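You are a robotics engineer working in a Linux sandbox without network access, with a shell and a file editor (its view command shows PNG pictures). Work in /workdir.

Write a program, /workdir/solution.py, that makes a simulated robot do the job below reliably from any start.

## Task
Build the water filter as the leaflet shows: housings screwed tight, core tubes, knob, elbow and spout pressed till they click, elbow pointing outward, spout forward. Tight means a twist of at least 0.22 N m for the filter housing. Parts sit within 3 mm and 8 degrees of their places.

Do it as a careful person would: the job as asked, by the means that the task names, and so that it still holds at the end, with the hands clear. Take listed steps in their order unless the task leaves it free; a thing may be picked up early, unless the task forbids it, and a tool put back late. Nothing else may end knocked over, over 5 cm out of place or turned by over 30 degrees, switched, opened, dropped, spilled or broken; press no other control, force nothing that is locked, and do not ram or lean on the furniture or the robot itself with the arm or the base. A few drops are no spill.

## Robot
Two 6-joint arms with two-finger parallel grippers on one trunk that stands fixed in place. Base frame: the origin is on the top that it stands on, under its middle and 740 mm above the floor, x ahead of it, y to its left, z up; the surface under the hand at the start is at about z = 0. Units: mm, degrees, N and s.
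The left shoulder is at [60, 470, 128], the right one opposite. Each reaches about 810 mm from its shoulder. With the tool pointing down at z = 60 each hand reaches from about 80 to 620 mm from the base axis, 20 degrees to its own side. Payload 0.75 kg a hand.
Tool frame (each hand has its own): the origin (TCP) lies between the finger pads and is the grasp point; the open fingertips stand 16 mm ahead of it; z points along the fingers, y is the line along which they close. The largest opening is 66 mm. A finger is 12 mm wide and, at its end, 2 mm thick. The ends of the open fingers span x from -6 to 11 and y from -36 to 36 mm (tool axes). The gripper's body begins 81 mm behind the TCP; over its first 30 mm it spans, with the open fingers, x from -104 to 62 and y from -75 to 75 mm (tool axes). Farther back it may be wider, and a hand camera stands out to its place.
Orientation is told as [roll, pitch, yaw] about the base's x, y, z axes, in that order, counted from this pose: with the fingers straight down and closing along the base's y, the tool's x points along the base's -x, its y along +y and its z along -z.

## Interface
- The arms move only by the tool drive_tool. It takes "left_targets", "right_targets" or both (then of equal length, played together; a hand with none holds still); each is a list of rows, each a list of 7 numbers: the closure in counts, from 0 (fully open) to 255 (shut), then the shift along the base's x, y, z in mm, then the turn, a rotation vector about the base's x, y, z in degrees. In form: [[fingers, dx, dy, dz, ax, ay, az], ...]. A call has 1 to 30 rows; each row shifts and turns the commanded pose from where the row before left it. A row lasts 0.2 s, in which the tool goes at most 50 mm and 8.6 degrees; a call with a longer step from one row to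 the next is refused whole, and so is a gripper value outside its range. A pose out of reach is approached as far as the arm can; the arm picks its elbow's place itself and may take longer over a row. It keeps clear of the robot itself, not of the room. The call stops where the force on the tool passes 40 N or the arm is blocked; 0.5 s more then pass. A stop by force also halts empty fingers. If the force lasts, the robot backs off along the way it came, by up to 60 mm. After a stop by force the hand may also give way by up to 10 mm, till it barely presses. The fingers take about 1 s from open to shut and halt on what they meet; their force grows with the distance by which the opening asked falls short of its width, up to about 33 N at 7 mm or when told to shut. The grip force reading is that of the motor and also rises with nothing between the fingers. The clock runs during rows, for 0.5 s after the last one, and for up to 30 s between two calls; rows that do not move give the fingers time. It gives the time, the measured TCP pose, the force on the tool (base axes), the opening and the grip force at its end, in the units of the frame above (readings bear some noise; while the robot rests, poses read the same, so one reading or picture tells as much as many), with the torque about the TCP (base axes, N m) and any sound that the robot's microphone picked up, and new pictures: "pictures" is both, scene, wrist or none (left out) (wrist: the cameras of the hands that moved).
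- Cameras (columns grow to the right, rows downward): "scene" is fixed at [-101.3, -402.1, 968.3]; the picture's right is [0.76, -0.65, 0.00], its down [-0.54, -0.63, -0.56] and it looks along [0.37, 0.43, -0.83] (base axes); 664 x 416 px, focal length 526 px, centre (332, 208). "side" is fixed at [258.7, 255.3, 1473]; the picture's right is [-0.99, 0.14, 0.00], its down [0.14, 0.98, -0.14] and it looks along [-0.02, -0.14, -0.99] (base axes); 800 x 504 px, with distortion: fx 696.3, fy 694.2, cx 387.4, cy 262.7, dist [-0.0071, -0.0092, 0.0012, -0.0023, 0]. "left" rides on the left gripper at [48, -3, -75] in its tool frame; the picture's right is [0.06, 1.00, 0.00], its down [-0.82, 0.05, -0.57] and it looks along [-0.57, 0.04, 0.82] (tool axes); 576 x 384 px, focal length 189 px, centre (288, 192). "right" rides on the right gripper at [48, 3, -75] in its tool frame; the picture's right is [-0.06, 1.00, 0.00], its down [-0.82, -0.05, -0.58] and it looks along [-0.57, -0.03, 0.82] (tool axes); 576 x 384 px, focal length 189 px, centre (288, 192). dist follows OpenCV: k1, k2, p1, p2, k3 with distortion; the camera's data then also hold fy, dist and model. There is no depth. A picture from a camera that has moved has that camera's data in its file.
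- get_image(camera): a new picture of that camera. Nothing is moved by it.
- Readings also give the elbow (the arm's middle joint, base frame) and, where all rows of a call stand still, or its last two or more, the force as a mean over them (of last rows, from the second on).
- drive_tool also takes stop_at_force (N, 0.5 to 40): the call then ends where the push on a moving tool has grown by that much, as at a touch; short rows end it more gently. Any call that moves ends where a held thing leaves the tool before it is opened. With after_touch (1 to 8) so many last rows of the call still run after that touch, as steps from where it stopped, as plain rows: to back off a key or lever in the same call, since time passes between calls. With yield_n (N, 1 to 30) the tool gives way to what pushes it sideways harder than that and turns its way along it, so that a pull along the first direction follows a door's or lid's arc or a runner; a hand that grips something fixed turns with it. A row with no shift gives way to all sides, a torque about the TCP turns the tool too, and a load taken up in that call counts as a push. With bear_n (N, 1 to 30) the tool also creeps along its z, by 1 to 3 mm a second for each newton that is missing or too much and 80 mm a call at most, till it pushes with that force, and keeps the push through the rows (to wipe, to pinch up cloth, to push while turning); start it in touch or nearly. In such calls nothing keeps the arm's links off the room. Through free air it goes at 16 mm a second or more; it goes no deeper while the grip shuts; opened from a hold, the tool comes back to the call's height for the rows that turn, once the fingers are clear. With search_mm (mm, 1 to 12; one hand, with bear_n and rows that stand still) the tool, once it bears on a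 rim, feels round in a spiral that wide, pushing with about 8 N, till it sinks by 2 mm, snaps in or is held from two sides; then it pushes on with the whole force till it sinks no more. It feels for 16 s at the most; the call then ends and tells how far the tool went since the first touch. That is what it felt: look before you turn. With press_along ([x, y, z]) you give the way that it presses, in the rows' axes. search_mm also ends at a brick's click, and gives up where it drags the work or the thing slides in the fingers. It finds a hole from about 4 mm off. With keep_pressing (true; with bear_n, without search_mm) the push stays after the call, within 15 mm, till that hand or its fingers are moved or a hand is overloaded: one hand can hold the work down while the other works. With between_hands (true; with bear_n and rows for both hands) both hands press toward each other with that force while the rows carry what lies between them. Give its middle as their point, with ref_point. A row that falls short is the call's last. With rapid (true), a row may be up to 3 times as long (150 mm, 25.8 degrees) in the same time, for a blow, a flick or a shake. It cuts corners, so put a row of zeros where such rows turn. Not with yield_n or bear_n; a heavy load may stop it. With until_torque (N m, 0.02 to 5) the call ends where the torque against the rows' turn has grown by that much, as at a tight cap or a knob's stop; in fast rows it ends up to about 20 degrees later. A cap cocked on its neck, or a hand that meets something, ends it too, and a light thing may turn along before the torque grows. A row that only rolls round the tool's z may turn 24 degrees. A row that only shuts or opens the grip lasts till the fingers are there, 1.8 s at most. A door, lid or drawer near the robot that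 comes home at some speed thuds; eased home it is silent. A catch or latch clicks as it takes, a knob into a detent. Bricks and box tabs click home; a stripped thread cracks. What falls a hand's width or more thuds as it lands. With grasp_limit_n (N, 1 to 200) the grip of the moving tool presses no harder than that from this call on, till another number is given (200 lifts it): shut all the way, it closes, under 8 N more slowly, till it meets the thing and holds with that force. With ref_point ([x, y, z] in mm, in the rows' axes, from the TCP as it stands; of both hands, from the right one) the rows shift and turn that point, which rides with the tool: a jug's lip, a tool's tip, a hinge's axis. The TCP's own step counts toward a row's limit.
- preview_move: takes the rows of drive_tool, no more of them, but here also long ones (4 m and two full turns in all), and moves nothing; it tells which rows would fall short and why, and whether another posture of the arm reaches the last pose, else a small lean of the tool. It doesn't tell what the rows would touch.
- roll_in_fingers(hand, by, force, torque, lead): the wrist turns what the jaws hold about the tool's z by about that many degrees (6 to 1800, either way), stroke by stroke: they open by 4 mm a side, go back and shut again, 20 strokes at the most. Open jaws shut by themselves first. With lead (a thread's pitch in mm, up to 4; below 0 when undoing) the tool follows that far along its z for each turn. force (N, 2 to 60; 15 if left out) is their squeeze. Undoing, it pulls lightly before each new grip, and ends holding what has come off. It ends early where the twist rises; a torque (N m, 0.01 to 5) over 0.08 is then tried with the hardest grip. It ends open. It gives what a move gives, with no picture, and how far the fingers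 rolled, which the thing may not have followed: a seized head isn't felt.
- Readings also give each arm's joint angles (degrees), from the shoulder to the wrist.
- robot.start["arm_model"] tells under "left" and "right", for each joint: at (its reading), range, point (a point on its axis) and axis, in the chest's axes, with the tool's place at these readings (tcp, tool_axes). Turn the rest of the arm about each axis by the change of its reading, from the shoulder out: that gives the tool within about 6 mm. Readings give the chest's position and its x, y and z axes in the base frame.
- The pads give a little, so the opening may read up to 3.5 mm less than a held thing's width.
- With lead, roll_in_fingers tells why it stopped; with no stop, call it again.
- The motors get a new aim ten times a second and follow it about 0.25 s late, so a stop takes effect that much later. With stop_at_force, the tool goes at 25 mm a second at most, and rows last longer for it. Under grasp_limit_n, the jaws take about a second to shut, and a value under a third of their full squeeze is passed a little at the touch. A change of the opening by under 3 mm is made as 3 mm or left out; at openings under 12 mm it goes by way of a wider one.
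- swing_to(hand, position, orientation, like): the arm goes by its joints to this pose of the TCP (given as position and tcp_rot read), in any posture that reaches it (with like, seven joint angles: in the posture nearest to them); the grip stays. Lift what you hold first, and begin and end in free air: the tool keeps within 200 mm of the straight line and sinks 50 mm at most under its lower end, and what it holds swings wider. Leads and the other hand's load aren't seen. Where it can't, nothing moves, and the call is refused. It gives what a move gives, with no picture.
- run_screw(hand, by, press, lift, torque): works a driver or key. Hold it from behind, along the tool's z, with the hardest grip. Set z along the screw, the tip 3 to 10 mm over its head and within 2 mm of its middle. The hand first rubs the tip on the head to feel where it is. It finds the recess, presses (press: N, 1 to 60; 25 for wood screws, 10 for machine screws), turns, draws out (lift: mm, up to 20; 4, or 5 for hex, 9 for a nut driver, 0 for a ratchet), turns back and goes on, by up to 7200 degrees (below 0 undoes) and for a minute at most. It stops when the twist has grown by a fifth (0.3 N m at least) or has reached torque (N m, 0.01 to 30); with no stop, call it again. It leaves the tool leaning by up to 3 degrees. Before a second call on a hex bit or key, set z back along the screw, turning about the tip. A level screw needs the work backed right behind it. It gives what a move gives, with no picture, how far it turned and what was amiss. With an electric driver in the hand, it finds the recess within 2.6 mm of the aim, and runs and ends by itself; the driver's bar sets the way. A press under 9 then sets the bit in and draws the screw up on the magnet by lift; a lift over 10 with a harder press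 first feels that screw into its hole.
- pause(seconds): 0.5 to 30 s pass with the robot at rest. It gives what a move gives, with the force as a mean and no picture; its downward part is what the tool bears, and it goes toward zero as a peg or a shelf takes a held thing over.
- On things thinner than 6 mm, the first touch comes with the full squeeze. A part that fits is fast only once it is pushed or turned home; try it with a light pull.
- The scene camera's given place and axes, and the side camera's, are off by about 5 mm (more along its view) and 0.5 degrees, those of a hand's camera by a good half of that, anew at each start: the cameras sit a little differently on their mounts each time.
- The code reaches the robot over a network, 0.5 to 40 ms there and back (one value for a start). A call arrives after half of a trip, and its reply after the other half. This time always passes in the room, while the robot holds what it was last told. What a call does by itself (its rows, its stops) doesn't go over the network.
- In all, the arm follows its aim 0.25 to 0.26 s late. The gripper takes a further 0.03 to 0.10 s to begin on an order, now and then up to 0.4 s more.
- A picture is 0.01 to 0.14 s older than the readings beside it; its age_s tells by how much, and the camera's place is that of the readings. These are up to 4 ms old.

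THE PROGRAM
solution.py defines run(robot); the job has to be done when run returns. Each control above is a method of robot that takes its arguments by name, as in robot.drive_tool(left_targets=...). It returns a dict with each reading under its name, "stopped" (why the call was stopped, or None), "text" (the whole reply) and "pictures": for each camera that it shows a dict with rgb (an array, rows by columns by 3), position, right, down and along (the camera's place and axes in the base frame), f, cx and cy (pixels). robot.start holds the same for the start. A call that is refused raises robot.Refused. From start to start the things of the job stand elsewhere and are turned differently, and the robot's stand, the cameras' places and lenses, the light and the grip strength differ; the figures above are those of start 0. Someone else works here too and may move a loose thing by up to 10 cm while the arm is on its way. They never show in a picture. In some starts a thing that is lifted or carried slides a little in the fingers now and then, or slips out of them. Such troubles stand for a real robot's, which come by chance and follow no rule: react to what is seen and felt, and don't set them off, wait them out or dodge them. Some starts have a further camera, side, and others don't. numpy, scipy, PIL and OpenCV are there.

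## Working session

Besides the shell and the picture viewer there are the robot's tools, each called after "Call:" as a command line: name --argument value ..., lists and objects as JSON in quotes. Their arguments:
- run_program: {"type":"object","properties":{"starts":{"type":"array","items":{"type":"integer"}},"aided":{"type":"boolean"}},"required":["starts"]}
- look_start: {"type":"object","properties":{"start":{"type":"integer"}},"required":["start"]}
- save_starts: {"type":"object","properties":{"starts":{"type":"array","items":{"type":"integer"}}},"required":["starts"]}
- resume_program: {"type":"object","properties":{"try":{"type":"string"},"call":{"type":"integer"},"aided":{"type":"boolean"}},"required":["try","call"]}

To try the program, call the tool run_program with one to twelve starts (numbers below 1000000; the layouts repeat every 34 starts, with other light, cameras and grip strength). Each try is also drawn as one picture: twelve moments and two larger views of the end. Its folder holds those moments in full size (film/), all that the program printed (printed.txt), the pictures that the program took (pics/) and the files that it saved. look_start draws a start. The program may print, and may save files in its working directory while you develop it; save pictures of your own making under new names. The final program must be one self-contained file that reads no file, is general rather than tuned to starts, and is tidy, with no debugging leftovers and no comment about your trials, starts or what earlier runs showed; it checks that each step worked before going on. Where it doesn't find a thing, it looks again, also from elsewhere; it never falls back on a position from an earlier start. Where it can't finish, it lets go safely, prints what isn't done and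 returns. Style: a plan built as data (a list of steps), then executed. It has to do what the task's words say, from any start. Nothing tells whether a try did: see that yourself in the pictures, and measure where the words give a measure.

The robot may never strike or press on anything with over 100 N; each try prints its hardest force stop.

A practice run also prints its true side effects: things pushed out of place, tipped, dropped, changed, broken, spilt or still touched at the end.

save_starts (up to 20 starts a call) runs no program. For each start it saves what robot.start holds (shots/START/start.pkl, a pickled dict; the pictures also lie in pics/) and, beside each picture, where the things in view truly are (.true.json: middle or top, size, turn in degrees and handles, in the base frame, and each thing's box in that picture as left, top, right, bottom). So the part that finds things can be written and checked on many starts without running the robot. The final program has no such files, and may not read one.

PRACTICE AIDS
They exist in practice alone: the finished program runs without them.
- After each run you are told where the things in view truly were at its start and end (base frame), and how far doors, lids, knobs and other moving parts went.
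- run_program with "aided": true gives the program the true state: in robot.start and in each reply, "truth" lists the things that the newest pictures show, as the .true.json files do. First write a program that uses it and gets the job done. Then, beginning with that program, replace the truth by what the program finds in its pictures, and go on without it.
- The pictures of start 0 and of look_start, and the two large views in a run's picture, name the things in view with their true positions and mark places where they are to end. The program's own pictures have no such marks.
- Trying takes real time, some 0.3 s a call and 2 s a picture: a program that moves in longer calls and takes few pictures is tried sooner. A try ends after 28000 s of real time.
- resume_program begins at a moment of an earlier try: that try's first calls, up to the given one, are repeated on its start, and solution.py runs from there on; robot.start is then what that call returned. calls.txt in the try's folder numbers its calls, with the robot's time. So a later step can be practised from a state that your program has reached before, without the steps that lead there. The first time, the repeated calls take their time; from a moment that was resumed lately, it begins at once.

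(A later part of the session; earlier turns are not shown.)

```bash
cd /workdir && cat src/plan.py src/parts.py
```

```text
# ---------------------------------------------------------------- choosing grasps and ways

TURNS = np.array([spun(a) for a in range(0, 360, 15)])
FAR, MARGIN, FOREARM, LONGEST = 25.0, 20.0, 43.0, 599.0


def robot_fixtures(arms):
    """The parts of the robot that stand on the table: its mast and the arms' feet."""
    mast = [Tube(50, 0, 36, GREY), Tube(42, 36, 110, BLACK), rod((0, 0, 90), (-180, 0, 640), 26, BLACK)]
    feet = [Tube(108, 0, 16, BLACK), Tube(60, 16, 160, BLACK), Box((-200, -48, 0), (0, 48, 58), BLACK)]
    return [Body("mast", mast, np.eye(4))] + [Body("foot", feet, at(*arm.kin.shoulder[:2])) for arm in arms]


def placed(poses, spheres):
    """The middles of a set of spheres, for each of many poses."""
    return spheres[:, :3] @ poses[:, :3, :3].transpose(0, 2, 1) + poses[:, None, :3, 3]


def clearances(bodies, poses, spheres, arm=None):
    """For each pose of a set of spheres, and of the forearm of an arm that has its tool there, the least distance
    (up to FAR) from the table and from each body. What is only vaguely known never counts as touched."""
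    points, sizes = placed(poses, spheres), spheres[:, 3]
    if arm:
        elbow, wrist = arm.kin.elbow(arm.kin.inverse(poses)), poses[:, :3, 3] - poses[:, :3, 2] * arm.kin.hand
        points = np.hstack([points, elbow[:, None] + np.linspace(0, 0.9, 10)[:, None] * (wrist - elbow)[:, None]])
        sizes = np.r_[sizes, np.full(10, FOREARM)]
    flat, radii = points.reshape(-1, 3), np.tile(sizes, len(poses))
    least = [np.minimum((points[..., 2] - sizes).min(1), FAR)]
    for body in bodies:
        away = flat - body.middle
        near = np.flatnonzero(np.einsum("ij,ij->i", away, away) < (body.reach + radii + FAR) ** 2)
        if len(near):
            gaps = np.full(len(flat), FAR)
            gaps[near] = np.minimum(body.gap(flat[near], FAR + radii[near]) - radii[near], FAR)
            least.append(np.maximum(gaps.reshape(len(poses), -1).min(1), -np.inf if isinstance(body, Body) else 1.0))
    return np.array(least).T


def shoulder_room(arm, poses):
    """About how far the hand is from the space round its shoulder that the robot keeps free."""
    return np.linalg.norm(poses[..., :3, 3] - 70 * poses[..., :3, 2] - np.r_[arm.kin.shoulder[:2], 60], axis=-1) - 180


def self_clearance(arm, poses, q):
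    """How far the hand stays from its own arm and shoulder."""
    spheres = hand_spheres(FULL_OPENING)[-20:-3]
    points, elbow = placed(poses, spheres), arm.kin.elbow(q)
    wrist = poses[:, :3, 3] - poses[:, :3, 2] * arm.kin.hand
    least = np.maximum(shoulder_room(arm, poses), 0.4 * shoulder_room(arm, poses) + 15)
    for a, b in ((elbow, 0.2 * elbow + 0.8 * wrist), (arm.kin.shoulder + 0 * elbow, elbow)):
        along, to = (b - a)[:, None], points - a[:, None]
        share = np.clip(np.sum(to * along, -1) / np.sum(along * along, -1), 0, 1)
        least = np.minimum(least, (np.linalg.norm(to - share[..., None] * along, axis=-1) - spheres[:, 3] - 30).min(1))
    return least


class Grasps:
    """All ways to hold a kind of part: tool poses in its frame, by class (grip and tilt) and by turn about its axis."""

    def __init__(self, kind, grips):
        self.classes = [(grip, tilt) for grip in grips for tilt in grip.tilts]
        self.tools = np.array([TURNS @ hand_pose((0, grip.aside, grip.height), 0, tilt) @ at(-PAD_X, 0, grip.depth - FINGERTIP)
                               for grip, tilt in self.classes])
        self.cost = np.full(self.tools.shape[:2], np.inf)
        for row, (grip, _) in enumerate(self.classes):
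            itself = Body(kind.name, [*kind.solids, *kind.guards * (not grip.lying)], at(0, 0, 1000))
            gaps = clearances([itself], itself.T @ self.tools[row], hand_spheres(grip.width + 2))
            self.cost[row, gaps.min(1) > 0.3] = grip.cost


def approach_opening(grip):
    return min(grip.width + 16, FULL_OPENING)


def release_opening(grip):
    return min(grip.width + 10, FULL_OPENING)


def pose_costs(arm, tools, opening, rise, bodies, slack=0.0, slope=0.0, presses=False):
    """What it costs an arm to stand at each tool pose and that much above it; infinite where it can't,
    even with its limits eased by slack (mm and degrees). The fingers have to close about level, or up to a slope.
    An arm that presses should be well bent, as a stretched one reads forces that are not there."""
    raised = at(0, 0, rise) @ tools
    q, above = arm.kin.inverse(tools), arm.kin.inverse(raised)
    tilt = np.degrees(np.arccos(np.clip(-tools[:, 2, 2], -1, 1)))
    level = (tilt < 96 + slack) & (np.abs(tools[:, 2, 1]) < 0.13 + 0.03 * slack + slope)
    good = np.flatnonzero(arm.allows(q, slack) & arm.allows(above, 2 * slack) & level)
    cost = np.full(len(tools), np.inf)
    if len(good):
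        q, above, tilt = q[good], above[good], tilt[good]
        gaps = clearances(bodies, tools[good], hand_spheres(opening), arm)
        own = np.minimum(self_clearance(arm, tools[good], q), self_clearance(arm, raised[good], above))
        price = (tilt / 35) ** 2 + np.sum(2 * np.clip(1 - gaps[:, 1:] / 10, 0, 1) ** 2, axis=1)
        price += (np.maximum(46 - above[:, 2], 0) / 10) ** 2 + (np.maximum(30 - q[:, 4], 0) / 12) ** 2
        price += (np.maximum(tools[good, 2, :3] @ arm.mount[:3, 2] + 0.55, 0) / 0.4) ** 2
        price += presses * np.clip(64 - q[:, 2], 0, 15) / 3
        price += (q[:, 3] / 70) ** 2 + 0.3 * (q[:, 5] / 120) ** 2 + 4 * np.clip(1 - own / 25, 0, 1) ** 2
        price += np.maximum(20 - shoulder_room(arm, tools[good]), 0) / 6
        for T in arm.shunned:
            alike = np.einsum("nij,ij->n", tools[good, :3, :3], T[:3, :3]) > 2.85
            price += 4 * (alike & (np.linalg.norm(tools[good, :3, 3] - T[:3, 3], axis=1) < 25))
        cost[good] = np.where((gaps.min(1) > 0.8 - slack) & (own > 3 - slack), price, np.inf)
    return cost


def grasp_costs(arm, kind, T, opening, rise, bodies, presses=False):
    """The cost of each of a kind's grasps, with the part at T."""
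    grasps, costs = kind.grasps, np.full(kind.grasps.cost.shape, np.inf)
    for grip in T[2, 2] < 0.6 and [grip for grip in kind.grips if grip.lying] or kind.grips:
        rows = [k for k, (other, _) in enumerate(grasps.classes) if other is grip]
        usable = np.isfinite(grasps.cost[rows])
        some = np.full(usable.shape, np.inf)
        slope = np.hypot(*T[:2, 2]) if T[2, 2] > 0.85 else 0.0
        some[usable] = pose_costs(arm, T @ grasps.tools[rows][usable], opening(grip), rise, bodies, 0, slope, presses)
        costs[rows] = some
    return costs


@dataclass
class Transfer:
    """A way to take a part, and where to put it down first if it can't go straight to its place."""
    cost: float
    arm: Arm
    part: Part
    grasp: tuple
    stopover: np.ndarray


class Ways:
    """For each arm and grasp of a part: what it costs to take it, and to get it to its place from there on."""

    def __init__(self, arms, part, take, leave):
        self.arms, self.part, self.take = arms, part, take + part.kind.grasps.cost
        self.leave, self.over, self.stopovers = self.leaving(leave), np.zeros(leave.shape, int), [None]

    def leaving(self, costs):
        """A round part may be left with any turn."""
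        return np.broadcast_to(costs.min(2, keepdims=True), costs.shape) if self.part.kind.round else costs

    def widen(self, stopovers):
        """Also allow for putting the part down at one of these poses and taking it anew."""
        known = self.leave + self.part.kind.grasps.cost
        for T, costs in stopovers:
            onward = self.leaving(costs) + (costs + known).min() + 2
            self.over[onward < self.leave] = len(self.stopovers)
            self.leave = np.minimum(self.leave, onward)
            self.stopovers.append(T)

    def bar(self, transfer):
        self.take[(self.arms.index(transfer.arm), *transfer.grasp)] = np.inf

    def best(self):
        total = self.take + self.leave
        index = np.unravel_index(total.argmin(), total.shape)
        return Transfer(total[index], self.arms[index[0]], self.part, index[1:], self.stopovers[self.over[index]])


def part_spheres(part):
    """Spheres that cover a part, in its own frame."""
    spheres = []
    for solid in part.solids:
        size = min(solid.radius, 9.0)
        for z in np.linspace(solid.z0, solid.z1, int((solid.z1 - solid.z0) / 14) + 2):
            ring = TURNS[::3, :3, 0] * (solid.radius - 0.5 * size) + z * EZ if solid.radius > 9 else [z * EZ]
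            spheres += [(*p, 0.7 * size) for p in apply(solid.frame, ring)]
    return np.array(spheres)


def lowest(part, T):
    """The height of a part's lowest point at a pose."""
    return min(apply(T @ solid.frame, solid.outline(np.zeros(3), 4.0)[0])[:, 2].min() for solid in part.solids)


def lifted(arm, q, level):
    """The joint pose with the tool raised to a level:
    drawn in if the arm is too short, and leant if the wrist can't bend so far."""
    T = arm.kin.forward(q)
    if T[2, 3] >= level:
        return q
    T[2, 3] = level
    wrist = apply(T, (0, 0, -arm.kin.hand)) - arm.kin.shoulder
    T[:2, 3] += min(np.sqrt(max(LONGEST ** 2 - wrist[2] ** 2, 0)) - np.hypot(*wrist[:2]), 0) * unit(wrist[:2])
    return arm.within(arm.kin.inverse(T))


def between(arm, a, b, step=38.0):
    """Joint poses from a to b, at most a row apart."""
    shares = np.linspace(0, 1, 9)
    poses = [arm.kin.forward(a + (b - a) * s) for s in shares]
    steps = np.array([difference(B, A) for A, B in zip(poses, poses[1:])])
    count = int(8 * max(np.linalg.norm(steps[:, :3], axis=1).max() / step, np.linalg.norm(steps[:, 3:], axis=1).max() / 7.6)) + 1
    return [a + (b - a) * k / count for k in range(1, count + 1)]


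def arch(arm, start, end, level, detour, steps):
    """Joint poses straight up from start to a level, across by way of a detour's poses, and straight down to end."""
    def climb(q, step):
        low = arm.kin.forward(q)[2, 3]
        return [q] + [lifted(arm, q, z) for z in np.linspace(low, level, int(np.ceil(max(level - low, 0) / step)) + 1)[1:]]

    up, down = climb(start, steps[0]), climb(end, steps[2])[::-1]
    corners = [up[-1], *detour, down[0]]
    return np.array(up + [q for a, b in zip(corners, corners[1:]) for q in between(arm, a, b, steps[1])] + down[1:])


def crowding(arm, path, bodies, spheres):
    """How much a way through joint poses lacks of its margin to things; near its ends less is asked."""
    poses = np.array([arm.kin.forward(q) for q in path])
    gaps = np.c_[clearances(bodies, poses, spheres, arm), self_clearance(arm, poses, path)]
    away = np.linalg.norm(poses[:, None, :3, 3] - poses[[0, -1], :3, 3], axis=2)
    wanted = np.minimum((gaps[[0, -1]] + 0.25 * np.maximum(away[..., None] - 20, 0) - 2).min(1), MARGIN)
    return np.sum(np.maximum(wanted - gaps, 0) ** 2 * (1 + 9 * (gaps < 3)))


def route(arm, goal, bodies):
    """A way to a tool pose: up as far as is needed, across (by a detour, if need be), and down."""
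    start, end = arm.q, arm.kin.inverse(goal)
    spheres = hand_spheres(max(arm.width, FULL_OPENING * (1 - arm.closure / 255)))
    if arm.part:
        held = part_spheres(arm.part)
        spheres = np.vstack([spheres, np.c_[apply(arm.carried, held[:, :3]), held[:, 3]]])
    if np.linalg.norm(goal[:2, 3] - arm.T[:2, 3]) > 120:
        bodies = bodies + [Body("loose things", [Box((-900, -900, 0), (900, 900, 60), GREY)], np.eye(4))]
    levels, chance, options = np.arange(min(arm.T[2, 3], goal[2, 3], 400), 420, 20), np.random.default_rng(0), []
    for attempt, level in enumerate([*levels, *chance.choice(levels, 60)]):
        detour, price = [], 0.05 * level
        if attempt >= len(levels):
            halfway = (lifted(arm, start, level) + lifted(arm, end, level)) / 2
            detour = [arm.within(halfway + chance.normal((0, -10, 0, 0, 0, 0), (15, 12, 20, 25, 20, 30)))]
            price = 60 + 0.3 * arm.kin.forward(detour[0])[2, 3]
        options.append((crowding(arm, arch(arm, start, end, level, detour, (18, 18, 18)), bodies, spheres), price, level, detour))
        if min(option[0] for option in options) <= (300 if attempt + 1 >= len(levels) else 0):
            break
    level, detour = min(options, key=lambda option: option[0] + option[1])[2:]
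    return list(arch(arm, start, end, level, detour, (30, 38, 25))[1:])


def backed_off(tool, part, clear):
    """A tool pose drawn back and up until its fingers are clear of a part by so much."""
    poses = np.array([at(*unit(EZ - tool[:3, 2]) * way) @ tool for way in range(6, 160, 2)])
    return poses[np.argmax(clearances([part], poses, hand_spheres(0)).min(1) >= clear)]


# ---------------------------------------------------------------- the filter's parts

WHITE, GREY, BLACK, CHROME = (1.44, 1.4, 1.36), (0.84, 0.84, 0.87), (0.3, 0.3, 0.32), (0.7, 0.7, 0.72)
BLUE, GREEN, RED, YELLOW = (0.32, 0.55, 1.05), (0.45, 0.9, 0.57), (1.15, 0.39, 0.36), (1.3, 1.02, 0.34)
ORANGE, WOOD, GLASS = (1.28, 0.58, 0.32), (1.05, 0.8, 0.55), (0.7, 0.81, 0.88)

BASE_TOP, BOSS_TOP, PORT_TOP, PIN_TOP, TUBE_TOP = 29.0, 44.9, 58.0, 39.5, 137.0
BOSSES = {"sediment": (-85.0, 18.3), "carbon": (0.0, 18.3), "mineral": (85.0, 18.3)}
INLET, OUTLET, PIN = (-142.8, 18.3), (142.8, 18.3), (-142.6, -37.7)
RACK_TOP, RACK_PEG = 8.0, (45.0, 105.0)
RACK_RINGS = [(-42.4, y, 16.0) for y in (-95.0, 0.0, 95.0)]
RACK_TUBES = [(45.0, y, RACK_TOP) for y in (-110.0, -55.0, 0.0)]
RACK_PLACES = {"ring": RACK_RINGS, "tube": RACK_TUBES, "spout": [(*RACK_PEG, RACK_TOP)]}


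def is_shiny(solid):
    return np.array_equal(solid.colour, CHROME)


def base_solids():
    solids = [Box((-163.6, -61.4, 3), (163.6, 61.4, BASE_TOP), WHITE)]
    for x, y in BOSSES.values():
        solids += [Tube(23.25, BASE_TOP, BOSS_TOP, WHITE, 19.45, at(x, y), inside=(0.5,) * 3, side=(1.8, 1.75, 1.7)),
                   Tube(11.1, BASE_TOP, BOSS_TOP, GREY, 5.3, at(x, y), side=(0.45,) * 3),
                   Tube(19.45, BASE_TOP, BASE_TOP + 0.2, BLACK, 0, at(x, y), edges=False)]
    for x, y in (INLET, OUTLET):
        solids += [Tube(13.3, BASE_TOP, PORT_TOP, GREY, 8.4, at(x, y)),
                   Tube(8.4, BASE_TOP, BASE_TOP + 0.2, BLACK, 0, at(x, y), edges=False)]
    for x, colour in ((0.0, BLACK), (85.0, GREEN)):
        solids.append(Box((x - 31.8, -49.6, BASE_TOP), (x + 31.8, -27.8, BASE_TOP + 0.1), colour))
    return solids + [Tube(3, BASE_TOP, PIN_TOP, GREY, 0, at(*PIN), edges=False)]


def rack_solids():
    solids = [Box((-80.3, -139.8, 0), (80.3, 139.8, RACK_TOP), WOOD),
              Tube(12.7, RACK_TOP, 17, WOOD, 0, at(*RACK_PEG))]
    for x, y, z in RACK_RINGS:
        solids += [Box((x - 33, y + d - 3, RACK_TOP), (x + 33, y + d + 3, z), WOOD) for d in (-12, 12)]
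    return solids + [Tube(11.8, RACK_TOP, 26, WOOD, 6.4, at(x, y)) for x, y, _ in RACK_TUBES]


def leaflet_solids():
    return [Box((0, -215, -4), (305, 215, 0), WHITE, pose(turn(EY, -58), (0, 0, 5))),
            Box((10, -215, 0), (170, 215, 4), WHITE, edges=False)]


def behind_leaflet(T):
    """The room under a leaflet that stands at a pose, and the wall that it stands before."""
    return [Body("leaflet's back", [Box((0, -215, -150), (305, 215, 0), WHITE, leaflet_solids()[0].frame)], T),
            Body("wall", [Box((215, -900, 0), (400, 900, 900), WHITE)], at(*T[:2, 3]))]


def cartridge_solids(colour):
    return [Tube(18.3, 0, 70, colour, 5.8)] + [Tube(18.5, z, z + 3.5, GREY, 18.3) for z in (2.5, 64)]


def spout_solids():
    bends = [(0, 0, 18), (0, 0, 96), (3, 0, 106.5), (10.5, 0, 114), (21, 0, 117),
             (32, 0, 117), (42, 0, 113), (46, 0, 103), (46, 0, 96)]
    return [Tube(17.5, 0, 18, CHROME)] + [rod(a, b, 4.5, CHROME) for a, b in zip(bends, bends[1:])]


def lying(length, radius):
    return pose(turn(EY, 90), (-length / 2, 0, radius))


def upturned(length):
    return pose(turn(EX, 180), (0, 0, length))


def spout_lying(side):
    return pose(turn(EY, 97) @ turn(EZ, 90 * side), (-55, 0, 18.5))


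@dataclass
class Grip:
    """A pinch across a part's axis. Tilts are those of the fingers from that axis; depth is how far the tips overlap."""
    height: float
    width: float
    depth: float
    tilts: tuple
    cost: float = 0.0
    aside: float = 0.0
    lying: bool = False


@dataclass
class Kind:
    """A sort of part: its shape about its own z, how it may rest on a top, how it is held, and where fingertips press it.
    A tall one's turn does not show from close by. Guards are room that the hand leaves free, lest it turn the part.
    A part with a lid at some height looks much the same end for end."""
    name: str
    solids: list
    rests: list
    grips: list
    thumb: Grip = None
    round: bool = True
    stands: bool = True
    tall: bool = False
    lid: float = 0.0
    guards: list = field(default_factory=list)
    grasps: object = field(default=None, repr=False)


UPRIGHT, THUMB_GAP = np.eye(4), 4.0
STEEP, ACROSS = (0, 10, -10, 20, -20, 30, -30, 40, -40, 50, -50), (30, -30, 45, -45, 60, -60, 75, -75, 90, -90)


def across(height, width, depth, cost, tilts=ACROSS):
    return Grip(height, width, depth, tilts, cost, lying=True)


def thumb(height, opening, tilts=STEEP[:7]):
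    return Grip(height + THUMB_GAP, opening, 0, tilts)


KINDS = {kind.name: kind for kind in [
    Kind("ring", [Tube(29, 0, 5, ORANGE, 23.8)], [UPRIGHT],
         [Grip(3.7, 6, 2, STEEP[:7], aside=aside) for aside in (26.4, -26.4)], thumb(5, 52, STEEP[:5])),
    Kind("tube", [Tube(4.9, 0, 108, GREY)], [lying(108, 5)],
         [Grip(66, 10, 16, (0, 10, 20, 30)), across(70, 10, 3, 3)], thumb(108, 0), stands=False),
    *[Kind(name + " cartridge", cartridge_solids(colour), [UPRIGHT, lying(70, 18.5)],
           [Grip(55, 37, 14, STEEP), across(45, 37, 10, 3)], thumb(70, 24))
      for name, colour in (("white", WHITE), ("black", BLACK), ("green", GREEN))],
    Kind("disc", [Tube(21, 0, 3.6, BLUE, 5.4), Tube(11, 3.6, 16, BLUE, 5.4)], [UPRIGHT],
         [Grip(11, 22, 5, STEEP), Grip(12, 22, 4, STEEP, 0.5)], thumb(3.6, 30)),
    Kind("housing", [Tube(28.5, 0, 15, WHITE, 24), Tube(26, 15, 106.5, GLASS), Tube(28.2, 106.5, 114.5, WHITE)],
         [lying(114.5, 28.5), UPRIGHT],
         [Grip(110, 57, 14, (0, 10, -10, 20, 30)), Grip(110, 57, 14, (-20, -30), 1.5),
          across(72, 56, 12, 1), across(92, 56, 12, 1), across(52, 56, 12, 3, ACROSS[4:]), across(32, 56, 12, 5, ACROSS[4:]),
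          across(42, 56, 12, 8, (120, -120, 135, -135))], lid=114.5),
    *[Kind(name, [Tube(radius, 0, 16, colour, creases=False)], [UPRIGHT, lying(16, 8)],
           [Grip(12.5, 16, 4, STEEP), across(12.5, 16, 3, 3)], thumb(16, 0, STEEP[:3]))
      for name, radius, colour in (("strainer", 7.5, YELLOW), ("valve", 7.85, RED))],
    Kind("knob", [Tube(12.95, 0, 15.4, BLACK, creases=False)], [UPRIGHT],
         [Grip(9.5, 26, 6, STEEP), Grip(11, 26, 4.5, STEEP, 0.5)], thumb(15.4, 0)),
    Kind("elbow", [Tube(17.7, 0, 12.1, WHITE), Tube(11, 12.1, 25.2, WHITE), rod((0, 0, 19.6), (33.8, 0, 19.6), 3.8, WHITE)],
         [UPRIGHT], [Grip(8, 35, 5, STEEP), Grip(9, 35, 3.5, STEEP, 0.5)], thumb(25.2, 0), round=False),
    Kind("spout", spout_solids(), [spout_lying(1), spout_lying(-1), UPRIGHT],
         [Grip(11, 34, 6, (30, 40, 50)), Grip(33, 9.5, 8, (30, 40, 50), 2.5), Grip(85, 9.5, 16, STEEP[:9], 6),
          *[across(height, 9.5, 8, 2, (45, 60, 75, 90)) for height in (40, 55, 70)],
          *[across(height, 9.5, 8, 5, (-75, -90)) for height in (45, 65)]],
         thumb(18, 22, (30, 40)), round=False, tall=True, guards=[rod((44, y, 92), (44, y, 112), 17, CHROME) for y in (-12, 12)]),
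]}


class Part(Body):
    def __init__(self, kind, T=None):
        super().__init__(kind.name, kind.solids, T)
        self.kind, self.seat, self.misses, self.turned = kind, None, 0, 0.0
```

```bash
cd /workdir && cat lab.py res.py src/dev.py; ls runs/038 | head -30
```

```text
"""offline: exec(open('lab.py').read())"""
import build,sys,os,json,glob
exec(compile(build.source(),'built','exec'))
open('built','w').write(build.source())
exec(open('src/dv.py').read())
from truth import things
def shot(s): return pickle.load(open(f'shots/{s}/start.pkl','rb'))
def rundir(r):
    if isinstance(r,int): r=f'{r:03d}'
    g=sorted(glob.glob(f'runs/{r}*')); return g[0]
class Done(BaseException): pass
class Replay:
    class Refused(Exception): pass
    def __init__(s,d,upto=10**9):
        s.d=d;s.L=pickle.load(open(d+'/log.pkl','rb'));s.i=0;s.upto=upto;s.files={}
        F={}
        for f in sorted(glob.glob(d+'/pics/*.png'),key=lambda f:int(os.path.basename(f).split('_')[0])): F.setdefault(os.path.basename(f)[:-4].split('_')[1],[]).append(f)
        for i,(n,k,r,t) in enumerate(s.L):
            for c in (r.get('pictures') or {}): s.files[i,c]=F[c].pop(0)
        s.start=s.get(0)
    def get(s,i):
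        r=dict(s.L[i][2])
        if r.get('pictures'): r['pictures']={c:{**p,'rgb':cv2.imread(s.files[i,c])[:,:,::-1]} for c,p in r['pictures'].items()}
        return r
    def __getattr__(s,n):
        def g(**k):
            s.i+=1;_T['n']=s.i
            if s.i>=len(s.L) or s.i>s.upto: raise Done()
            if s.L[s.i][0]!=n: print('DIVERGED',s.i,n,s.L[s.i][0]); raise Done()
            if 'refused' in s.L[s.i][2]: raise s.Refused(s.L[s.i][2]['refused'])
            return s.get(s.i)
        return g
def rgb8(im,gain=150): return np.clip(np.nan_to_num(im[:,:,::-1])*gain,0,255).astype('uint8')
def zoom(v,p,r_mm,bodies=(),others=(),size=260,gain=140):
    p=np.array(p,float);uv=v.project(p);r=v.f/max(apply(inv(v.T),p)[2],20)*r_mm;k=size/2/r
    im=np.clip(cv2.warpAffine(v.image[:,:,::-1]*(0.6+.4*v.usable[...,None]).astype('f4'),np.array([[k,0,size/2-uv[0]*k],[0,k,size/2-uv[1]*k]]),(size,size),flags=cv2.INTER_CUBIC)*gain,0,255).astype('uint8')
    for b in bodies:
        e=Edges(v,b,[o for o in list(bodies)+list(others) if o is not b])
        if not len(e): continue
        e.match(b.T,1.5);ok=(e.weight>.2)&(abs(e.misses(b.T))<1.2)
        for q,o in zip((v.project(apply(b.T,e.points))-uv)*k+size/2,ok): cv2.circle(im,(int(q[0]*8),int(q[1]*8)),7,(0,255,0) if o else (0,0,255),-1,cv2.LINE_AA,3)
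    return im
def jobfor(s):
    j=Job(Replay(rundir(SURV[s])));S=Surroundings.__new__(Surroundings);P,j.base.T,j.rack.T,j.leaflet.T,S.__dict__=pickle.load(open(f"v/found{s}.pkl","rb"));j.surroundings=[S,*behind_leaflet(j.leaflet.T)];j.parts=[Part(KINDS[n],T) for n,T in P];return j
def surveyed(run):
    f=f'v/sv_{run}.pkl'
    j=Job(Replay(rundir(run)));V=j.survey()
    return j,V
SURV={0:'010_start0',6:'010_start6',10:'010_start10',13:'010_start13',18:'010_start18',23:'010_start23',27:'010_start27',30:'010_start30',2:'012_start2',9:'012_start9'}
def snaps(run): return pickle.load(open(rundir(run)+'/snaps.pkl','rb'))
_R={}
def restore(run,s):
    """job, arm, view at a snapshot"""
    if run not in _R: R=Replay(rundir(run));_R[run]=(R,Job(R))
    R,j=_R[run];j.white=s['white'];j.base.T,j.rack.T,j.leaflet.T=s['base'].copy(),s['rack'],s['leaflet']
    j.parts=[Part(KINDS[n],T.copy()) for n,T,_ in s['parts']]
    for p,(_,_,seat) in zip(j.parts,s['parts']): p.seat=seat
    for a,o,m,r in zip(j.arms,s['offset'],s['mount'],s['reply']): a.offset,a.mount,a.reply,a.part=o,m,r,None
    arm=next(a for a in j.arms if a.hand==s['hand'])
    if s['held']: k,g,arm.pinch,arm.carried=s['held'];arm.part=j.parts[k];arm.grip=Grip(**{f:g[f] for f in g if f in Grip.__dataclass_fields__})
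    n=max(i for i,c in R.files if c==arm.hand and i<=s['n']);arm.reply=R.get(n)
    return j,arm,j.view(arm.hand,arm.reply)
"""res.py run call test.py : builds solution.py for resume_program, with the job's state of that moment; test.py defines test(job)"""
import sys,pickle,base64,zlib,subprocess,glob
run,call,body=sys.argv[1],int(sys.argv[2]),sys.argv[3]
d=glob.glob(f'runs/{run}')[0];L=pickle.load(open(d+'/log.pkl','rb'));S=pickle.load(open(d+'/snaps.pkl','rb'))
s=[x for x in S if x['n']<=call][-1]
blob=base64.b64encode(zlib.compress(pickle.dumps((L[0][2],s),2))).decode()
open('v/res_main.py','w').write(f'''

{open(body).read()}

def main(robot):
    import base64, zlib
    start, s = pickle.loads(zlib.decompress(base64.b64decode("{blob}")))
    now, robot.start = robot.start, start
    j = Job(robot)
    j.white = s['white']; j.base.T, j.rack.T, j.leaflet.T = s['base'], s['rack'], s['leaflet']
    j.parts = [Part(KINDS[n], T) for n, T, _ in s['parts']]
    for p, (_, _, seat) in zip(j.parts, s['parts']):
        p.seat = seat
        for st in PLAN:
            if seat is not None and st.kind == p.name and np.allclose(seat, st.pose(st.seat)): j.fitted[st.what] = p; j.fast.add(st.what)
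    for a, o, m in zip(j.arms, s['offset'], s['mount']):
        a.offset, a.mount, a.reply = o, m, now
        a.aim = a.kin.forward(a.q - a.offset + a.lag(a.q, 0)); a.open_to(a.width); a.resync()
    o = Overhead(j.fixed_views(), step=5); o.explain(j.things() + j.fixtures)
    j.surroundings = [Surroundings(o), *behind_leaflet(j.leaflet.T)]
    test(j)
''')
subprocess.run(['python','build.py','v/res_main.py'])


import pickle, time, traceback
np.set_printoptions(precision=2, suppress=True, linewidth=220)
_T = {'lines': [], 'n': 0, 't0': time.time(), 'echo': False, 'cpu': time.process_time()}
def trace(*a):
    s = f"[{_T['n']}] " + ' '.join(f'{x:.2f}' if isinstance(x, (float, np.floating)) else str(x) for x in a)
    _T['lines'].append(s)
    if _T['echo']: print(s)
_T['snaps'] = []
def wrap(degrees): return (degrees + 180.0) % 360.0 - 180.0
def keep(tag, j, arm, **k):
    _T['snaps'].append(dict(tag=tag, n=_T['n'], hand=arm.hand, offset=[a.offset.copy() for a in j.arms], mount=[a.mount.copy() for a in j.arms], white=dict(j.white),
          reply=[{k: v for k, v in a.reply.items() if k not in ('pictures', 'text')} for a in j.arms], base=j.base.T.copy(), rack=j.rack.T.copy(), leaflet=j.leaflet.T.copy(),
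          parts=[(p.name, p.T.copy(), p.seat) for p in j.parts], held=None if arm.part is None else (j.parts.index(arm.part), arm.grip.__dict__, arm.pinch, arm.carried), **k))
def _skipping(job, to_do):
    step = to_do[0]
    trace("STEP", step.what); _T['job'] = job
    try: job.perform(step)
    except Failure as trouble:
        print("NOT DONE", step.what, trouble); trace("NOT DONE", step.what, trouble); job.leave(); _T['bad'] = _T.get('bad', 0) + 1
        if _T['bad'] > 2: to_do[1:] = []
    to_do.pop(0); return True
Job.skipping = _skipping
class Rec:
    def __init__(s, robot):
        s.robot = robot; s.start = robot.start; s.Refused = robot.Refused; s.log = [('start', {}, s.strip(robot.start), time.time())]
    def strip(s, r):
        r = dict(r)
        if r.get('pictures'): r['pictures'] = {c: {k: v for k, v in p.items() if k != 'rgb'} for c, p in r['pictures'].items()}
        return r
    def __getattr__(s, n):
        f = getattr(s.robot, n)
        def g(**k):
            _T['n'] += 1
            try: r = f(**k)
            except s.Refused as e:
                s.log.append((n, k, {'refused': str(e)}, time.time())); raise
            s.log.append((n, k, s.strip(r), time.time())); return r
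        return g
    def save(s):
        pickle.dump(s.log, open('log.pkl', 'wb')); pickle.dump(_T['snaps'], open('snaps.pkl', 'wb')); open('trace.txt', 'w').write('\n'.join(_T['lines']) + '\n')
_plain_run = globals().get('run')
def main(robot): _plain_run(robot); measure_turn(_T["job"], "spout")
def tell_truth(robot):
    if 'truth' not in robot.start: return
    seen = {}
    for cam in robot.start['pictures']:
        t = robot.get_image(camera=cam)['truth']
        for x in (t['things'] if isinstance(t, dict) else t):
            if isinstance(x, dict) and any(k in x.get('name', '') for k in ('base', 'spout', 'elbow', 'knob')): seen[x['name']] = (x['centre'][2], x['yaw'], x['tilt'])
    print('TRUTH', seen)
def run(robot):
    rec = Rec(robot)
    try: main(rec)
    except Exception: print(traceback.format_exc()[-900:]); trace(traceback.format_exc())
    finally:
        print('calls', _T['n'], 'real', int(time.time() - _T['t0']), 'cpu', int(time.process_time() - _T['cpu'])); rec.save()
def measure_turn(job, what):
    part = job.fitted.get(what); out = []
    if part is None: return
    try:
        for view in job.close_looks(apply(part.T, (15, 0, 115)), 160, 2):
            keep("final", job, view.arm, part=job.parts.index(part))
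            T = job.see_base(view) @ part.seat
            bend, others = Body('b', part.solids[2:]), job.things([part]) + [Body('s', part.solids[:2], T)]
            sc, U = max((examine([view], bend.moved(T @ spun(y)), others, (0.7, 0.7, 0.5, 0.2, 0.2, 6)) for y in range(-24, 25, 6)), key=lambda o: o[0])
            out.append(f"{wrap(heading(U[:3, 0]) - heading(T[:3, 0])):.1f} ({sc:.2f})")
    except (Failure, Interrupted) as e: out.append(str(e))
    print('TURN', what, *out); job.leave()ls: cannot access 'runs/038': No such file or directory
```

```bash
cd /workdir && ls runs | tail -30; cat src/steps.py; grep -n "spout" runs/038*170*/trace.txt | head -60
```

```text
034_start133
034_start134
034_start136
035_start103
036_start137
036_start138
036_start139
036_start140
036_start141
036_start142
036_start144
036_start145
036_start146
036_start147
036_start148
036_start149
037_start141
037_start144
038_start170
038_start171
038_start172
038_start175
038_start182
038_start184
038_start189
038_start190
038_start191
038_start192
038_start197
038_start202


# ---------------------------------------------------------------- the plan

CARTRIDGES = {"sediment": "white cartridge", "carbon": "black cartridge", "mineral": "green cartridge"}

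PLAN = [
    *[Step(f"{name} seal ring", "ring", boss, BOSS_TOP, 43.5, BASE_TOP) for name, boss in BOSSES.items()],
    *[Step(f"{name} core tube", "tube", boss, BOSS_TOP, 31, BASE_TOP, "click") for name, boss in BOSSES.items()],
    *[Step(f"{name} cartridge", CARTRIDGES[name], boss, TUBE_TOP, BOSS_TOP, BOSS_TOP) for name, boss in BOSSES.items()],
    *[Step(f"{name} top disc", "disc", boss, TUBE_TOP, 115, 115) for name, boss in BOSSES.items()],
    *[Step(f"{name} housing", "housing", boss, BOSS_TOP, 41.2, 33.5, "screw", over=TUBE_TOP) for name, boss in BOSSES.items()],
    Step("inlet strainer", "strainer", INLET, PORT_TOP, 51.5, BASE_TOP),
    Step("check valve", "valve", OUTLET, PORT_TOP, 51.5, BASE_TOP),
    Step("knob", "knob", PIN, PIN_TOP, 32.5, BASE_TOP, "click"),
    Step("elbow", "elbow", INLET, PORT_TOP, 51.5, 49.5, "click", pointing=180.0),
    Step("spout", "spout", OUTLET, PORT_TOP, 51.5, 49.5, "click", pointing=-90.0),
]


def run(robot):
    job, to_do = Job(robot), list(PLAN)
    try:
        job.explore([step.kind for step in PLAN])
        while to_do:
            if job.skipping(to_do): continue  # dbg
            job.perform(to_do[0])
            to_do.pop(0)
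    except Exception as trouble:
        print(traceback.format_exc()[-900:])  # dbg
        print(f"Stopped: {trouble}. Not done: {', '.join(step.what for step in to_do)}.")
    finally:
        job.leave()
44:[28] discover spout [(0.29, 427, 252, 12)] [0.29 0.28 0.28 0.15 0.12 0.11 0.08 0.07]
46:[31] discover spout [] [0.4  0.28 0.28 0.2  0.1  0.1  0.05 0.05]
49:[33] discover spout [] [0.38 0.3  0.29 0.29 0.23 0.2  0.19 0.16]
52:[34] discover spout [] [0.32 0.3  0.28 0.23 0.22 0.2  0.12 0.12]
54:[35] discover spout [] [0.32 0.3  0.22 0.2  0.09 0.09 0.09 0.06]
57:[37] discover spout [] [0.4  0.38 0.36 0.31 0.28 0.19 0.15 0.14]
59:[39] discover spout [] [0.38 0.31 0.23 0.16 0.14 0.13 0.12 0.11]
62:[40] discover spout [] [0.36 0.28 0.22 0.2  0.16 0.15 0.15 0.14]
64:[41] discover spout [] [0.36 0.32 0.24 0.17 0.15 0.12 0.11 0.1 ]
719:[684] STEP spout
721:[700] discover spout [(0.33, 421, 259, 12)] [0.33 0.22 0.15 0.13 0.13 0.12 0.12 0.1 ]
723:[702] discover spout [] [0.42 0.33 0.32 0.2  0.13 0.08 0.06 0.06]
726:[704] discover spout [] [0.35 0.34 0.32 0.25 0.24 0.18 0.17 0.11]
729:[705] discover spout [] [0.33 0.33 0.32 0.24 0.24 0.06 0.06 0.04]
731:[706] discover spout [] [0.33 0.33 0.32 0.23 0.11 0.07 0.05 0.04]
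733:[708] discover spout [] [0.41 0.39 0.19 0.18 0.17 0.17 0.15 0.11]
736:[710] discover spout [] [0.39 0.31 0.23 0.19 0.18 0.17 0.15 0.15]
738:[711] discover spout [] [0.36 0.3  0.17 0.15 0.14 0.14 0.13 0.13]
740:[712] discover spout [] [0.36 0.31 0.2  0.19 0.19 0.13 0.13 0.11]
741:[712] TROUBLE spout no spout is to be seen
743:[730] discover spout [(0.32, 421, 259, 12)] [0.32 0.28 0.26 0.16 0.15 0.11 0.1  0.1 ]
745:[732] discover spout [] [0.38 0.31 0.22 0.16 0.1  0.06 0.06 0.06]
748:[734] discover spout [] [0.41 0.31 0.31 0.31 0.25 0.16 0.16 0.15]
751:[735] discover spout [] [0.38 0.32 0.29 0.25 0.21 0.2  0.09 0.07]
753:[736] discover spout [] [0.38 0.32 0.3  0.25 0.13 0.1  0.09 0.06]
756:[738] discover spout [] [0.4  0.38 0.22 0.18 0.16 0.16 0.15 0.15]
759:[740] discover spout [] [0.39 0.31 0.22 0.17 0.16 0.14 0.13 0.13]
761:[741] discover spout [] [0.36 0.29 0.17 0.16 0.14 0.13 0.13 0.13]
763:[742] discover spout [] [0.36 0.32 0.22 0.2  0.14 0.13 0.11 0.11]
764:[742] TROUBLE spout no spout is to be seen
766:[760] discover spout [(0.29, 421, 260, 13)] [0.29 0.29 0.28 0.15 0.12 0.1  0.09 0.09]
768:[762] discover spout [] [0.38 0.38 0.3  0.18 0.17 0.12 0.12 0.11]
770:[764] discover spout [] [0.36 0.32 0.31 0.23 0.14 0.07 0.07 0.07]
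773:[765] discover spout [] [0.34 0.33 0.3  0.29 0.21 0.16 0.13 0.11]
776:[766] discover spout [] [0.38 0.31 0.31 0.29 0.23 0.16 0.11 0.07]
778:[768] discover spout [] [0.39 0.36 0.25 0.19 0.19 0.15 0.13 0.13]
780:[770] discover spout [] [0.35 0.31 0.2  0.17 0.15 0.14 0.14 0.13]
782:[771] discover spout [] [0.33 0.29 0.15 0.15 0.14 0.14 0.14 0.12]
784:[772] discover spout [] [0.34 0.31 0.18 0.16 0.12 0.12 0.11 0.1 ]
785:[772] TROUBLE spout no spout is to be seen
787:[790] discover spout [(0.29, 421, 259, 13)] [0.29 0.25 0.19 0.15 0.1  0.1  0.08 0.07]
789:[792] discover spout [] [0.37 0.33 0.31 0.22 0.07 0.05 0.04 0.03]
792:[794] discover spout [] [0.34 0.33 0.32 0.32 0.25 0.24 0.23 0.16]
795:[795] discover spout [] [0.36 0.33 0.3  0.3  0.25 0.24 0.16 0.15]
797:[796] discover spout [] [0.32 0.3  0.3  0.23 0.1  0.08 0.08 0.07]
800:[798] discover spout [] [0.41 0.39 0.24 0.19 0.17 0.17 0.16 0.16]
803:[800] discover spout [] [0.38 0.31 0.3  0.24 0.18 0.17 0.16 0.14]
805:[801] discover spout [] [0.35 0.3  0.15 0.14 0.14 0.13 0.12 0.12]
808:[802] discover spout [] [0.34 0.32 0.24 0.23 0.22 0.18 0.15 0.13]
809:[802] TROUBLE spout no spout is to be seen
811:[820] discover spout [(0.31, 421, 259, 13)] [0.31 0.22 0.2  0.14 0.14 0.12 0.11 0.1 ]
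813:[822] discover spout [] [0.39 0.32 0.31 0.2  0.14 0.07 0.06 0.05]
816:[824] discover spout [] [0.35 0.34 0.32 0.32 0.22 0.2  0.2  0.14]
819:[825] discover spout [] [0.33 0.33 0.32 0.32 0.25 0.2  0.13 0.07]
821:[826] discover spout [] [0.37 0.32 0.28 0.22 0.08 0.08 0.08 0.08]
823:[828] discover spout [] [0.41 0.39 0.18 0.17 0.16 0.15 0.14 0.14]
826:[830] discover spout [] [0.34 0.32 0.31 0.17 0.16 0.15 0.14 0.13]
828:[831] discover spout [] [0.32 0.28 0.16 0.15 0.14 0.14 0.12 0.12]
830:[832] discover spout [] [0.32 0.31 0.2  0.18 0.14 0.13 0.12 0.09]
831:[832] TROUBLE spout no spout is to be seen
```

```bash
cd /workdir && awk '/STEP spout/,0' runs/038*190*/trace.txt | cut -c1-220 | head -120
```

```text
[707] STEP spout
[708] resync left [0.8  0.2  1.71] [ 0.09 -0.03  0.01 -0.1   0.3   0.3 ] [ 0.    0.12 -0.43 -0.04  0.13  0.  ]
[709] choose spout left 12.27 40 45 18 [239.4  493.71  17.57] [  0.   0.   1. 180.  60.   0.]
[710] confirm spout 0.13 [14.71 -7.21  0.18 -0.27  0.04  7.66] [0.13 0.08] leans
[712] leaning 0.76 [  0.18  -0.98   0.03 265.9  422.2   19.97]
[712] discover spout [(0.66, 282, 368, 22)] [0.66 0.49 0.29 0.19 0.17 0.16 0.15 0.14]
[712] choose spout left 15.18 40 60 18 [265.9  422.2   19.97] [  0.   0.   1. 180. 135.   0.]
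[713] confirm spout 0.70 [-0.11  0.84 -0.36  1.72  0.96 -0.01] [0.7  0.66] leans
[714] confirm spout 0.73 [-0.37 -0.22 -0.18  0.08  1.68 -0.02] [0.73 0.73] leans
[714] settle 0 [ 0.63 -1.52 -0.22  0.04  1.64 -0.29]
[715] settle 1 [-0.77  0.25 -0.87  0.04  0.11 -0.12]
[716] gripped 8.90 26.90 [-0.97  0.45 -0.97  0.04  0.11 -0.12]
[717] held spout 8.90  0.66 [-0.27  0.04  0.14 -0.11  0.04  0.19] 0.70 [ 0.25 -0.02  0.45 -0.3  -2.41  0.52]
[718] held spout 8.90  0.56 [ 0.13 -0.07 -0.69  0.06  0.   -0.1 ] 0.59 [ 0.16 -0.03 -0.93  0.1  -0.08 -0.17]
[720] sink [ 0.53 -0.18  5.83 -0.18  0.12 -0.21] [0.9, 10.0, 12.8]
[721] sink [ 0.99 -0.3   5.74 -0.16  0.03 -0.41] [-0.1, 6.0, 14.3]
[721] stood [ 0.99 -0.3   0.74 -0.16  0.03 -0.41]
[723] opened [-0.11 -0.3  -0.3 ]
[725] see_turn 0.74 0.33 -13.80 [ 5.93  0.41 -0.04]
[725] choose spout right 2.35 11 30 21 [180.98 134.54   0.  ] None
[727] confirm spout 0.61 [ 1.52  0.26 -0.75  0.03 -0.11  0.  ] [0.61 0.59] 
[728] confirm spout 0.63 [ 0.49  1.15 -0.43 -0.57 -0.52 -0.  ] [0.63 0.63] 
[728] settle 0 [-3.11  0.69 -1.02 -0.64 -0.6   0.46]
[729] settle 1 [-1.1  -0.21 -0.5  -0.41 -0.77 -0.91]
[730] gripped 33.80 26.50 [-0.68 -0.22 -0.51 -0.28 -0.78 -1.06]
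[731] held spout 33.80  0.40 [-0.42  0.01  0.2  -0.13 -0.28  0.08] 0.42 [-0.51 -0.01  0.54 -0.16 -0.09  0.09]
[732] TOLD stopped in row 5 (right hand): the held thing left the tool; the commanded pose is now the measured one
[732] TROUBLE spout stopped in row 5 (right hand): the held thing left the tool; the commanded pose is now the measured one
[736] resync right [-0.6  -0.4  -4.77] [-0.03 -0.16  0.14 -0.07  0.16 -0.21] [-0.12 -0.27  0.09  0.1   0.07 -0.11]
[739] leaning 0.42 [  0.18   0.97  -0.14 228.7   97.3   28.71]
[739] discover spout [] [0.32 0.26 0.22 0.12 0.11 0.1  0.1  0.09]
[741] leaning 0.42 [  0.11   0.98  -0.14 236.05  94.61  21.43]
[741] leaning 0.33 [  0.87   0.48  -0.12 260.13 194.25  23.81]
[741] discover spout [] [0.32 0.26 0.23 0.23 0.2  0.17 0.15 0.14]
[742] leaning 0.78 [  0.19   0.97  -0.14 232.23 102.76  19.58]
[742] leaning 0.38 [  0.87   0.49  -0.11 256.84 192.29  24.54]
[742] discover spout [] [0.41 0.28 0.23 0.21 0.21 0.14 0.12 0.12]
[743] leaning 0.79 [  0.19   0.97  -0.13 231.95 103.38  20.17]
[743] leaning 0.33 [  0.87   0.48  -0.12 260.13 194.25  23.81]
[743] discover spout [] [0.41 0.23 0.23 0.23 0.2  0.17 0.15 0.14]
[758] discover spout [(0.36, 261, 200, 57), (0.26, 245, 159, 12)] [0.36 0.26 0.23 0.22 0.19 0.17 0.16 0.15]
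[760] leaning 0.34 [ -0.99   0.05  -0.14 294.89 202.75  20.6 ]
[760] discover spout [] [0.26 0.24 0.21 0.19 0.19 0.18 0.16 0.15]
[762] leaning 0.78 [  0.19   0.97  -0.13 231.12 101.99  20.07]
[762] discover spout [] [0.41 0.35 0.31 0.26 0.24 0.17 0.16 0.14]
[763] leaning 0.49 [  0.2    0.97  -0.16 229.61  94.78  21.63]
[763] leaning 0.39 [  0.27   0.87  -0.4  233.06 -12.23  67.15]
[763] discover spout [] [0.39 0.37 0.21 0.2  0.19 0.18 0.17 0.13]
[764] leaning 0.41 [  0.22  -0.94  -0.28 236.83 111.88  22.6 ]
[764] leaning 0.43 [  0.18   0.98  -0.06 223.77  60.25  19.04]
[764] discover spout [] [0.21 0.2  0.19 0.17 0.16 0.14 0.14 0.14]
[766] leaning 0.76 [  0.19   0.97  -0.13 232.   103.05  19.12]
[766] leaning 0.42 [  0.85   0.51  -0.09 253.53 189.39  22.65]
[766] discover spout [] [0.39 0.32 0.3  0.2  0.2  0.18 0.16 0.15]
[768] leaning 0.64 [  0.19   0.97  -0.12 232.18 103.36  19.  ]
[768] leaning 0.47 [ -0.65  -0.07  -0.75 470.04  58.02  86.73]
[768] discover spout [] [0.54 0.45 0.39 0.37 0.28 0.23 0.18 0.16]
[769] leaning 0.78 [  0.19   0.97  -0.14 231.96 102.78  19.57]
[769] leaning 0.51 [ -0.78  -0.08  -0.62 480.98  58.65  79.59]
[769] discover spout [] [0.41 0.41 0.3  0.22 0.21 0.21 0.19 0.18]
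[770] leaning 0.65 [  0.19   0.97  -0.13 232.22 103.36  18.93]
[770] discover spout [(0.55, 237, 160, 13)] [0.55 0.35 0.32 0.3  0.19 0.14 0.12 0.11]
[770] TROUBLE spout there is no way to bring the spout to its place
[773] resync left [-1.28  1.21  4.35] [ 0.45 -0.56  0.31  0.29  0.49  0.32] [-0.59 -0.44  0.44 -0.58  0.19 -0.47]
[775] leaning 0.76 [  0.19   0.97  -0.12 232.2  103.05  19.14]
[775] discover spout [] [0.4  0.28 0.27 0.27 0.24 0.2  0.19 0.18]
[777] discover spout [] [0.35 0.28 0.27 0.22 0.22 0.21 0.17 0.16]
[778] leaning 0.75 [  0.19   0.97  -0.14 232.26 103.2   19.36]
[778] leaning 0.38 [  0.24   0.87   0.43 417.53 -63.25  14.08]
[778] discover spout [] [0.39 0.31 0.29 0.29 0.28 0.23 0.16 0.16]
[779] leaning 0.65 [  0.2    0.97  -0.14 232.11 103.07  19.28]
[779] leaning 0.39 [ -0.5   -0.69  -0.52 464.56  58.    58.42]
[779] discover spout [] [0.33 0.29 0.23 0.22 0.21 0.16 0.15 0.15]
[794] discover spout [(0.24, 245, 160, 12), (0.21, 273, 209, 57)] [0.24 0.21 0.17 0.16 0.14 0.1  0.09 0.09]
[796] leaning 0.48 [  0.18   0.98  -0.09 231.28  93.52  15.51]
[796] discover spout [] [0.4  0.38 0.32 0.3  0.27 0.23 0.21 0.18]
[798] leaning 0.47 [  0.17   0.98  -0.06 231.8   94.75  14.43]
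[798] leaning 0.34 [ -1.    -0.07   0.04 403.48 239.61  16.81]
[798] discover spout [] [0.37 0.32 0.31 0.24 0.21 0.17 0.16 0.15]
[799] leaning 0.77 [  0.19   0.97  -0.14 231.62 102.98  20.22]
[799] discover spout [] [0.4  0.39 0.35 0.3  0.19 0.16 0.16 0.15]
[800] leaning 0.49 [  0.18   0.98  -0.1  231.22  98.06  18.5 ]
[800] discover spout [] [0.39 0.31 0.3  0.28 0.26 0.16 0.13 0.12]
[802] leaning 0.77 [  0.2    0.97  -0.15 230.48 102.5   23.29]
[802] leaning 0.45 [  0.93   0.36  -0.12 397.58 140.92  23.02]
[802] discover spout [] [0.4  0.35 0.31 0.28 0.23 0.22 0.2  0.19]
[804] leaning 0.50 [  0.2    0.97  -0.13 229.46  92.86  20.9 ]
[804] leaning 0.59 [ -0.93  -0.37   0.04 482.3  189.09  19.92]
[804] discover spout [] [0.49 0.4  0.4  0.4  0.31 0.27 0.25 0.2 ]
[805] leaning 0.50 [  0.2    0.97  -0.15 229.54  94.28  21.27]
[805] leaning 0.30 [ -0.98  -0.07  -0.19 295.4  215.66  25.13]
[805] discover spout [] [0.4  0.34 0.25 0.23 0.2  0.17 0.17 0.17]
[806] leaning 0.50 [ -0.01  -1.     0.1  236.96 123.39  21.15]
[806] leaning 0.30 [ -0.52  -0.79  -0.31 279.61 222.34  62.4 ]
[806] discover spout [] [0.33 0.33 0.24 0.2  0.2  0.17 0.16 0.15]
[808] leaning 0.76 [  0.23   0.97  -0.1  233.59 107.39  22.16]
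[808] discover spout [] [0.4  0.25 0.25 0.24 0.21 0.2  0.19 0.17]
[810] leaning 0.58 [  0.28   0.96  -0.06 226.48 100.14  18.07]
[810] leaning 0.38 [ -0.76  -0.65   0.03 303.75 219.17  42.78]
[810] discover spout [] [0.48 0.46 0.38 0.28 0.26 0.2  0.17 0.17]
[811] leaning 0.75 [  0.27   0.96  -0.05 226.32  99.67  17.23]
[811] leaning 0.49 [ -0.13  -0.93  -0.33 250.15 160.4   29.48]
[811] discover spout [] [0.39 0.39 0.38 0.26 0.24 0.2  0.17 0.16]
[812] leaning 0.75 [  0.27   0.96  -0.05 226.32  99.67  17.23]
[812] leaning 0.49 [ -0.13  -0.93  -0.33 250.15 160.4   29.48]
[812] discover spout [] [0.39 0.39 0.38 0.26 0.24 0.2  0.17 0.16]
[812] TROUBLE spout no spout is to be seen
[815] resync left [-0.01 -0.2   0.71] [ 0.    0.15  0.06  0.12  0.2  -0.06] [-0.03  0.21 -0.2  -0.11  0.05 -0.15]
[830] discover spout [(0.26, 235, 157, 11)] [0.26 0.26 0.19 0.16 0.11 0.11 0.11 0.1 ]
[832] leaning 0.46 [ -0.69   0.7   -0.18 469.83 -78.77  33.24]
[832] leaning 0.74 [  0.19   0.97  -0.13 231.8  102.97  20.14]
[832] discover spout [] [0.38 0.36 0.33 0.32 0.26 0.23 0.2  0.19]
[834] leaning 0.66 [  0.19   0.97  -0.12 232.01 103.42  19.61]
[834] discover spout [(0.56, 237, 160, 15)] [0.56 0.41 0.29 0.27 0.24 0.18 0.17 0.16]
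[834] TROUBLE spout there is no way to bring the spout to its place
[837] resync left [-0.09  0.5   1.2 ] [ 0.06 -0.14  0.19 -0.23  0.    0.04] [-0.27  0.12  0.31 -0.18 -0.05 -0.22]
[839] leaning 0.79 [  0.19   0.97  -0.13 231.93 102.98  19.11]
[839] leaning 0.44 [ -0.01   0.99  -0.16 407.72 -65.92  20.71]
[839] discover spout [] [0.41 0.34 0.28 0.26 0.25 0.21 0.19 0.17]
[841] leaning 0.60 [  0.2    0.97  -0.16 231.75 102.12  18.89]
```

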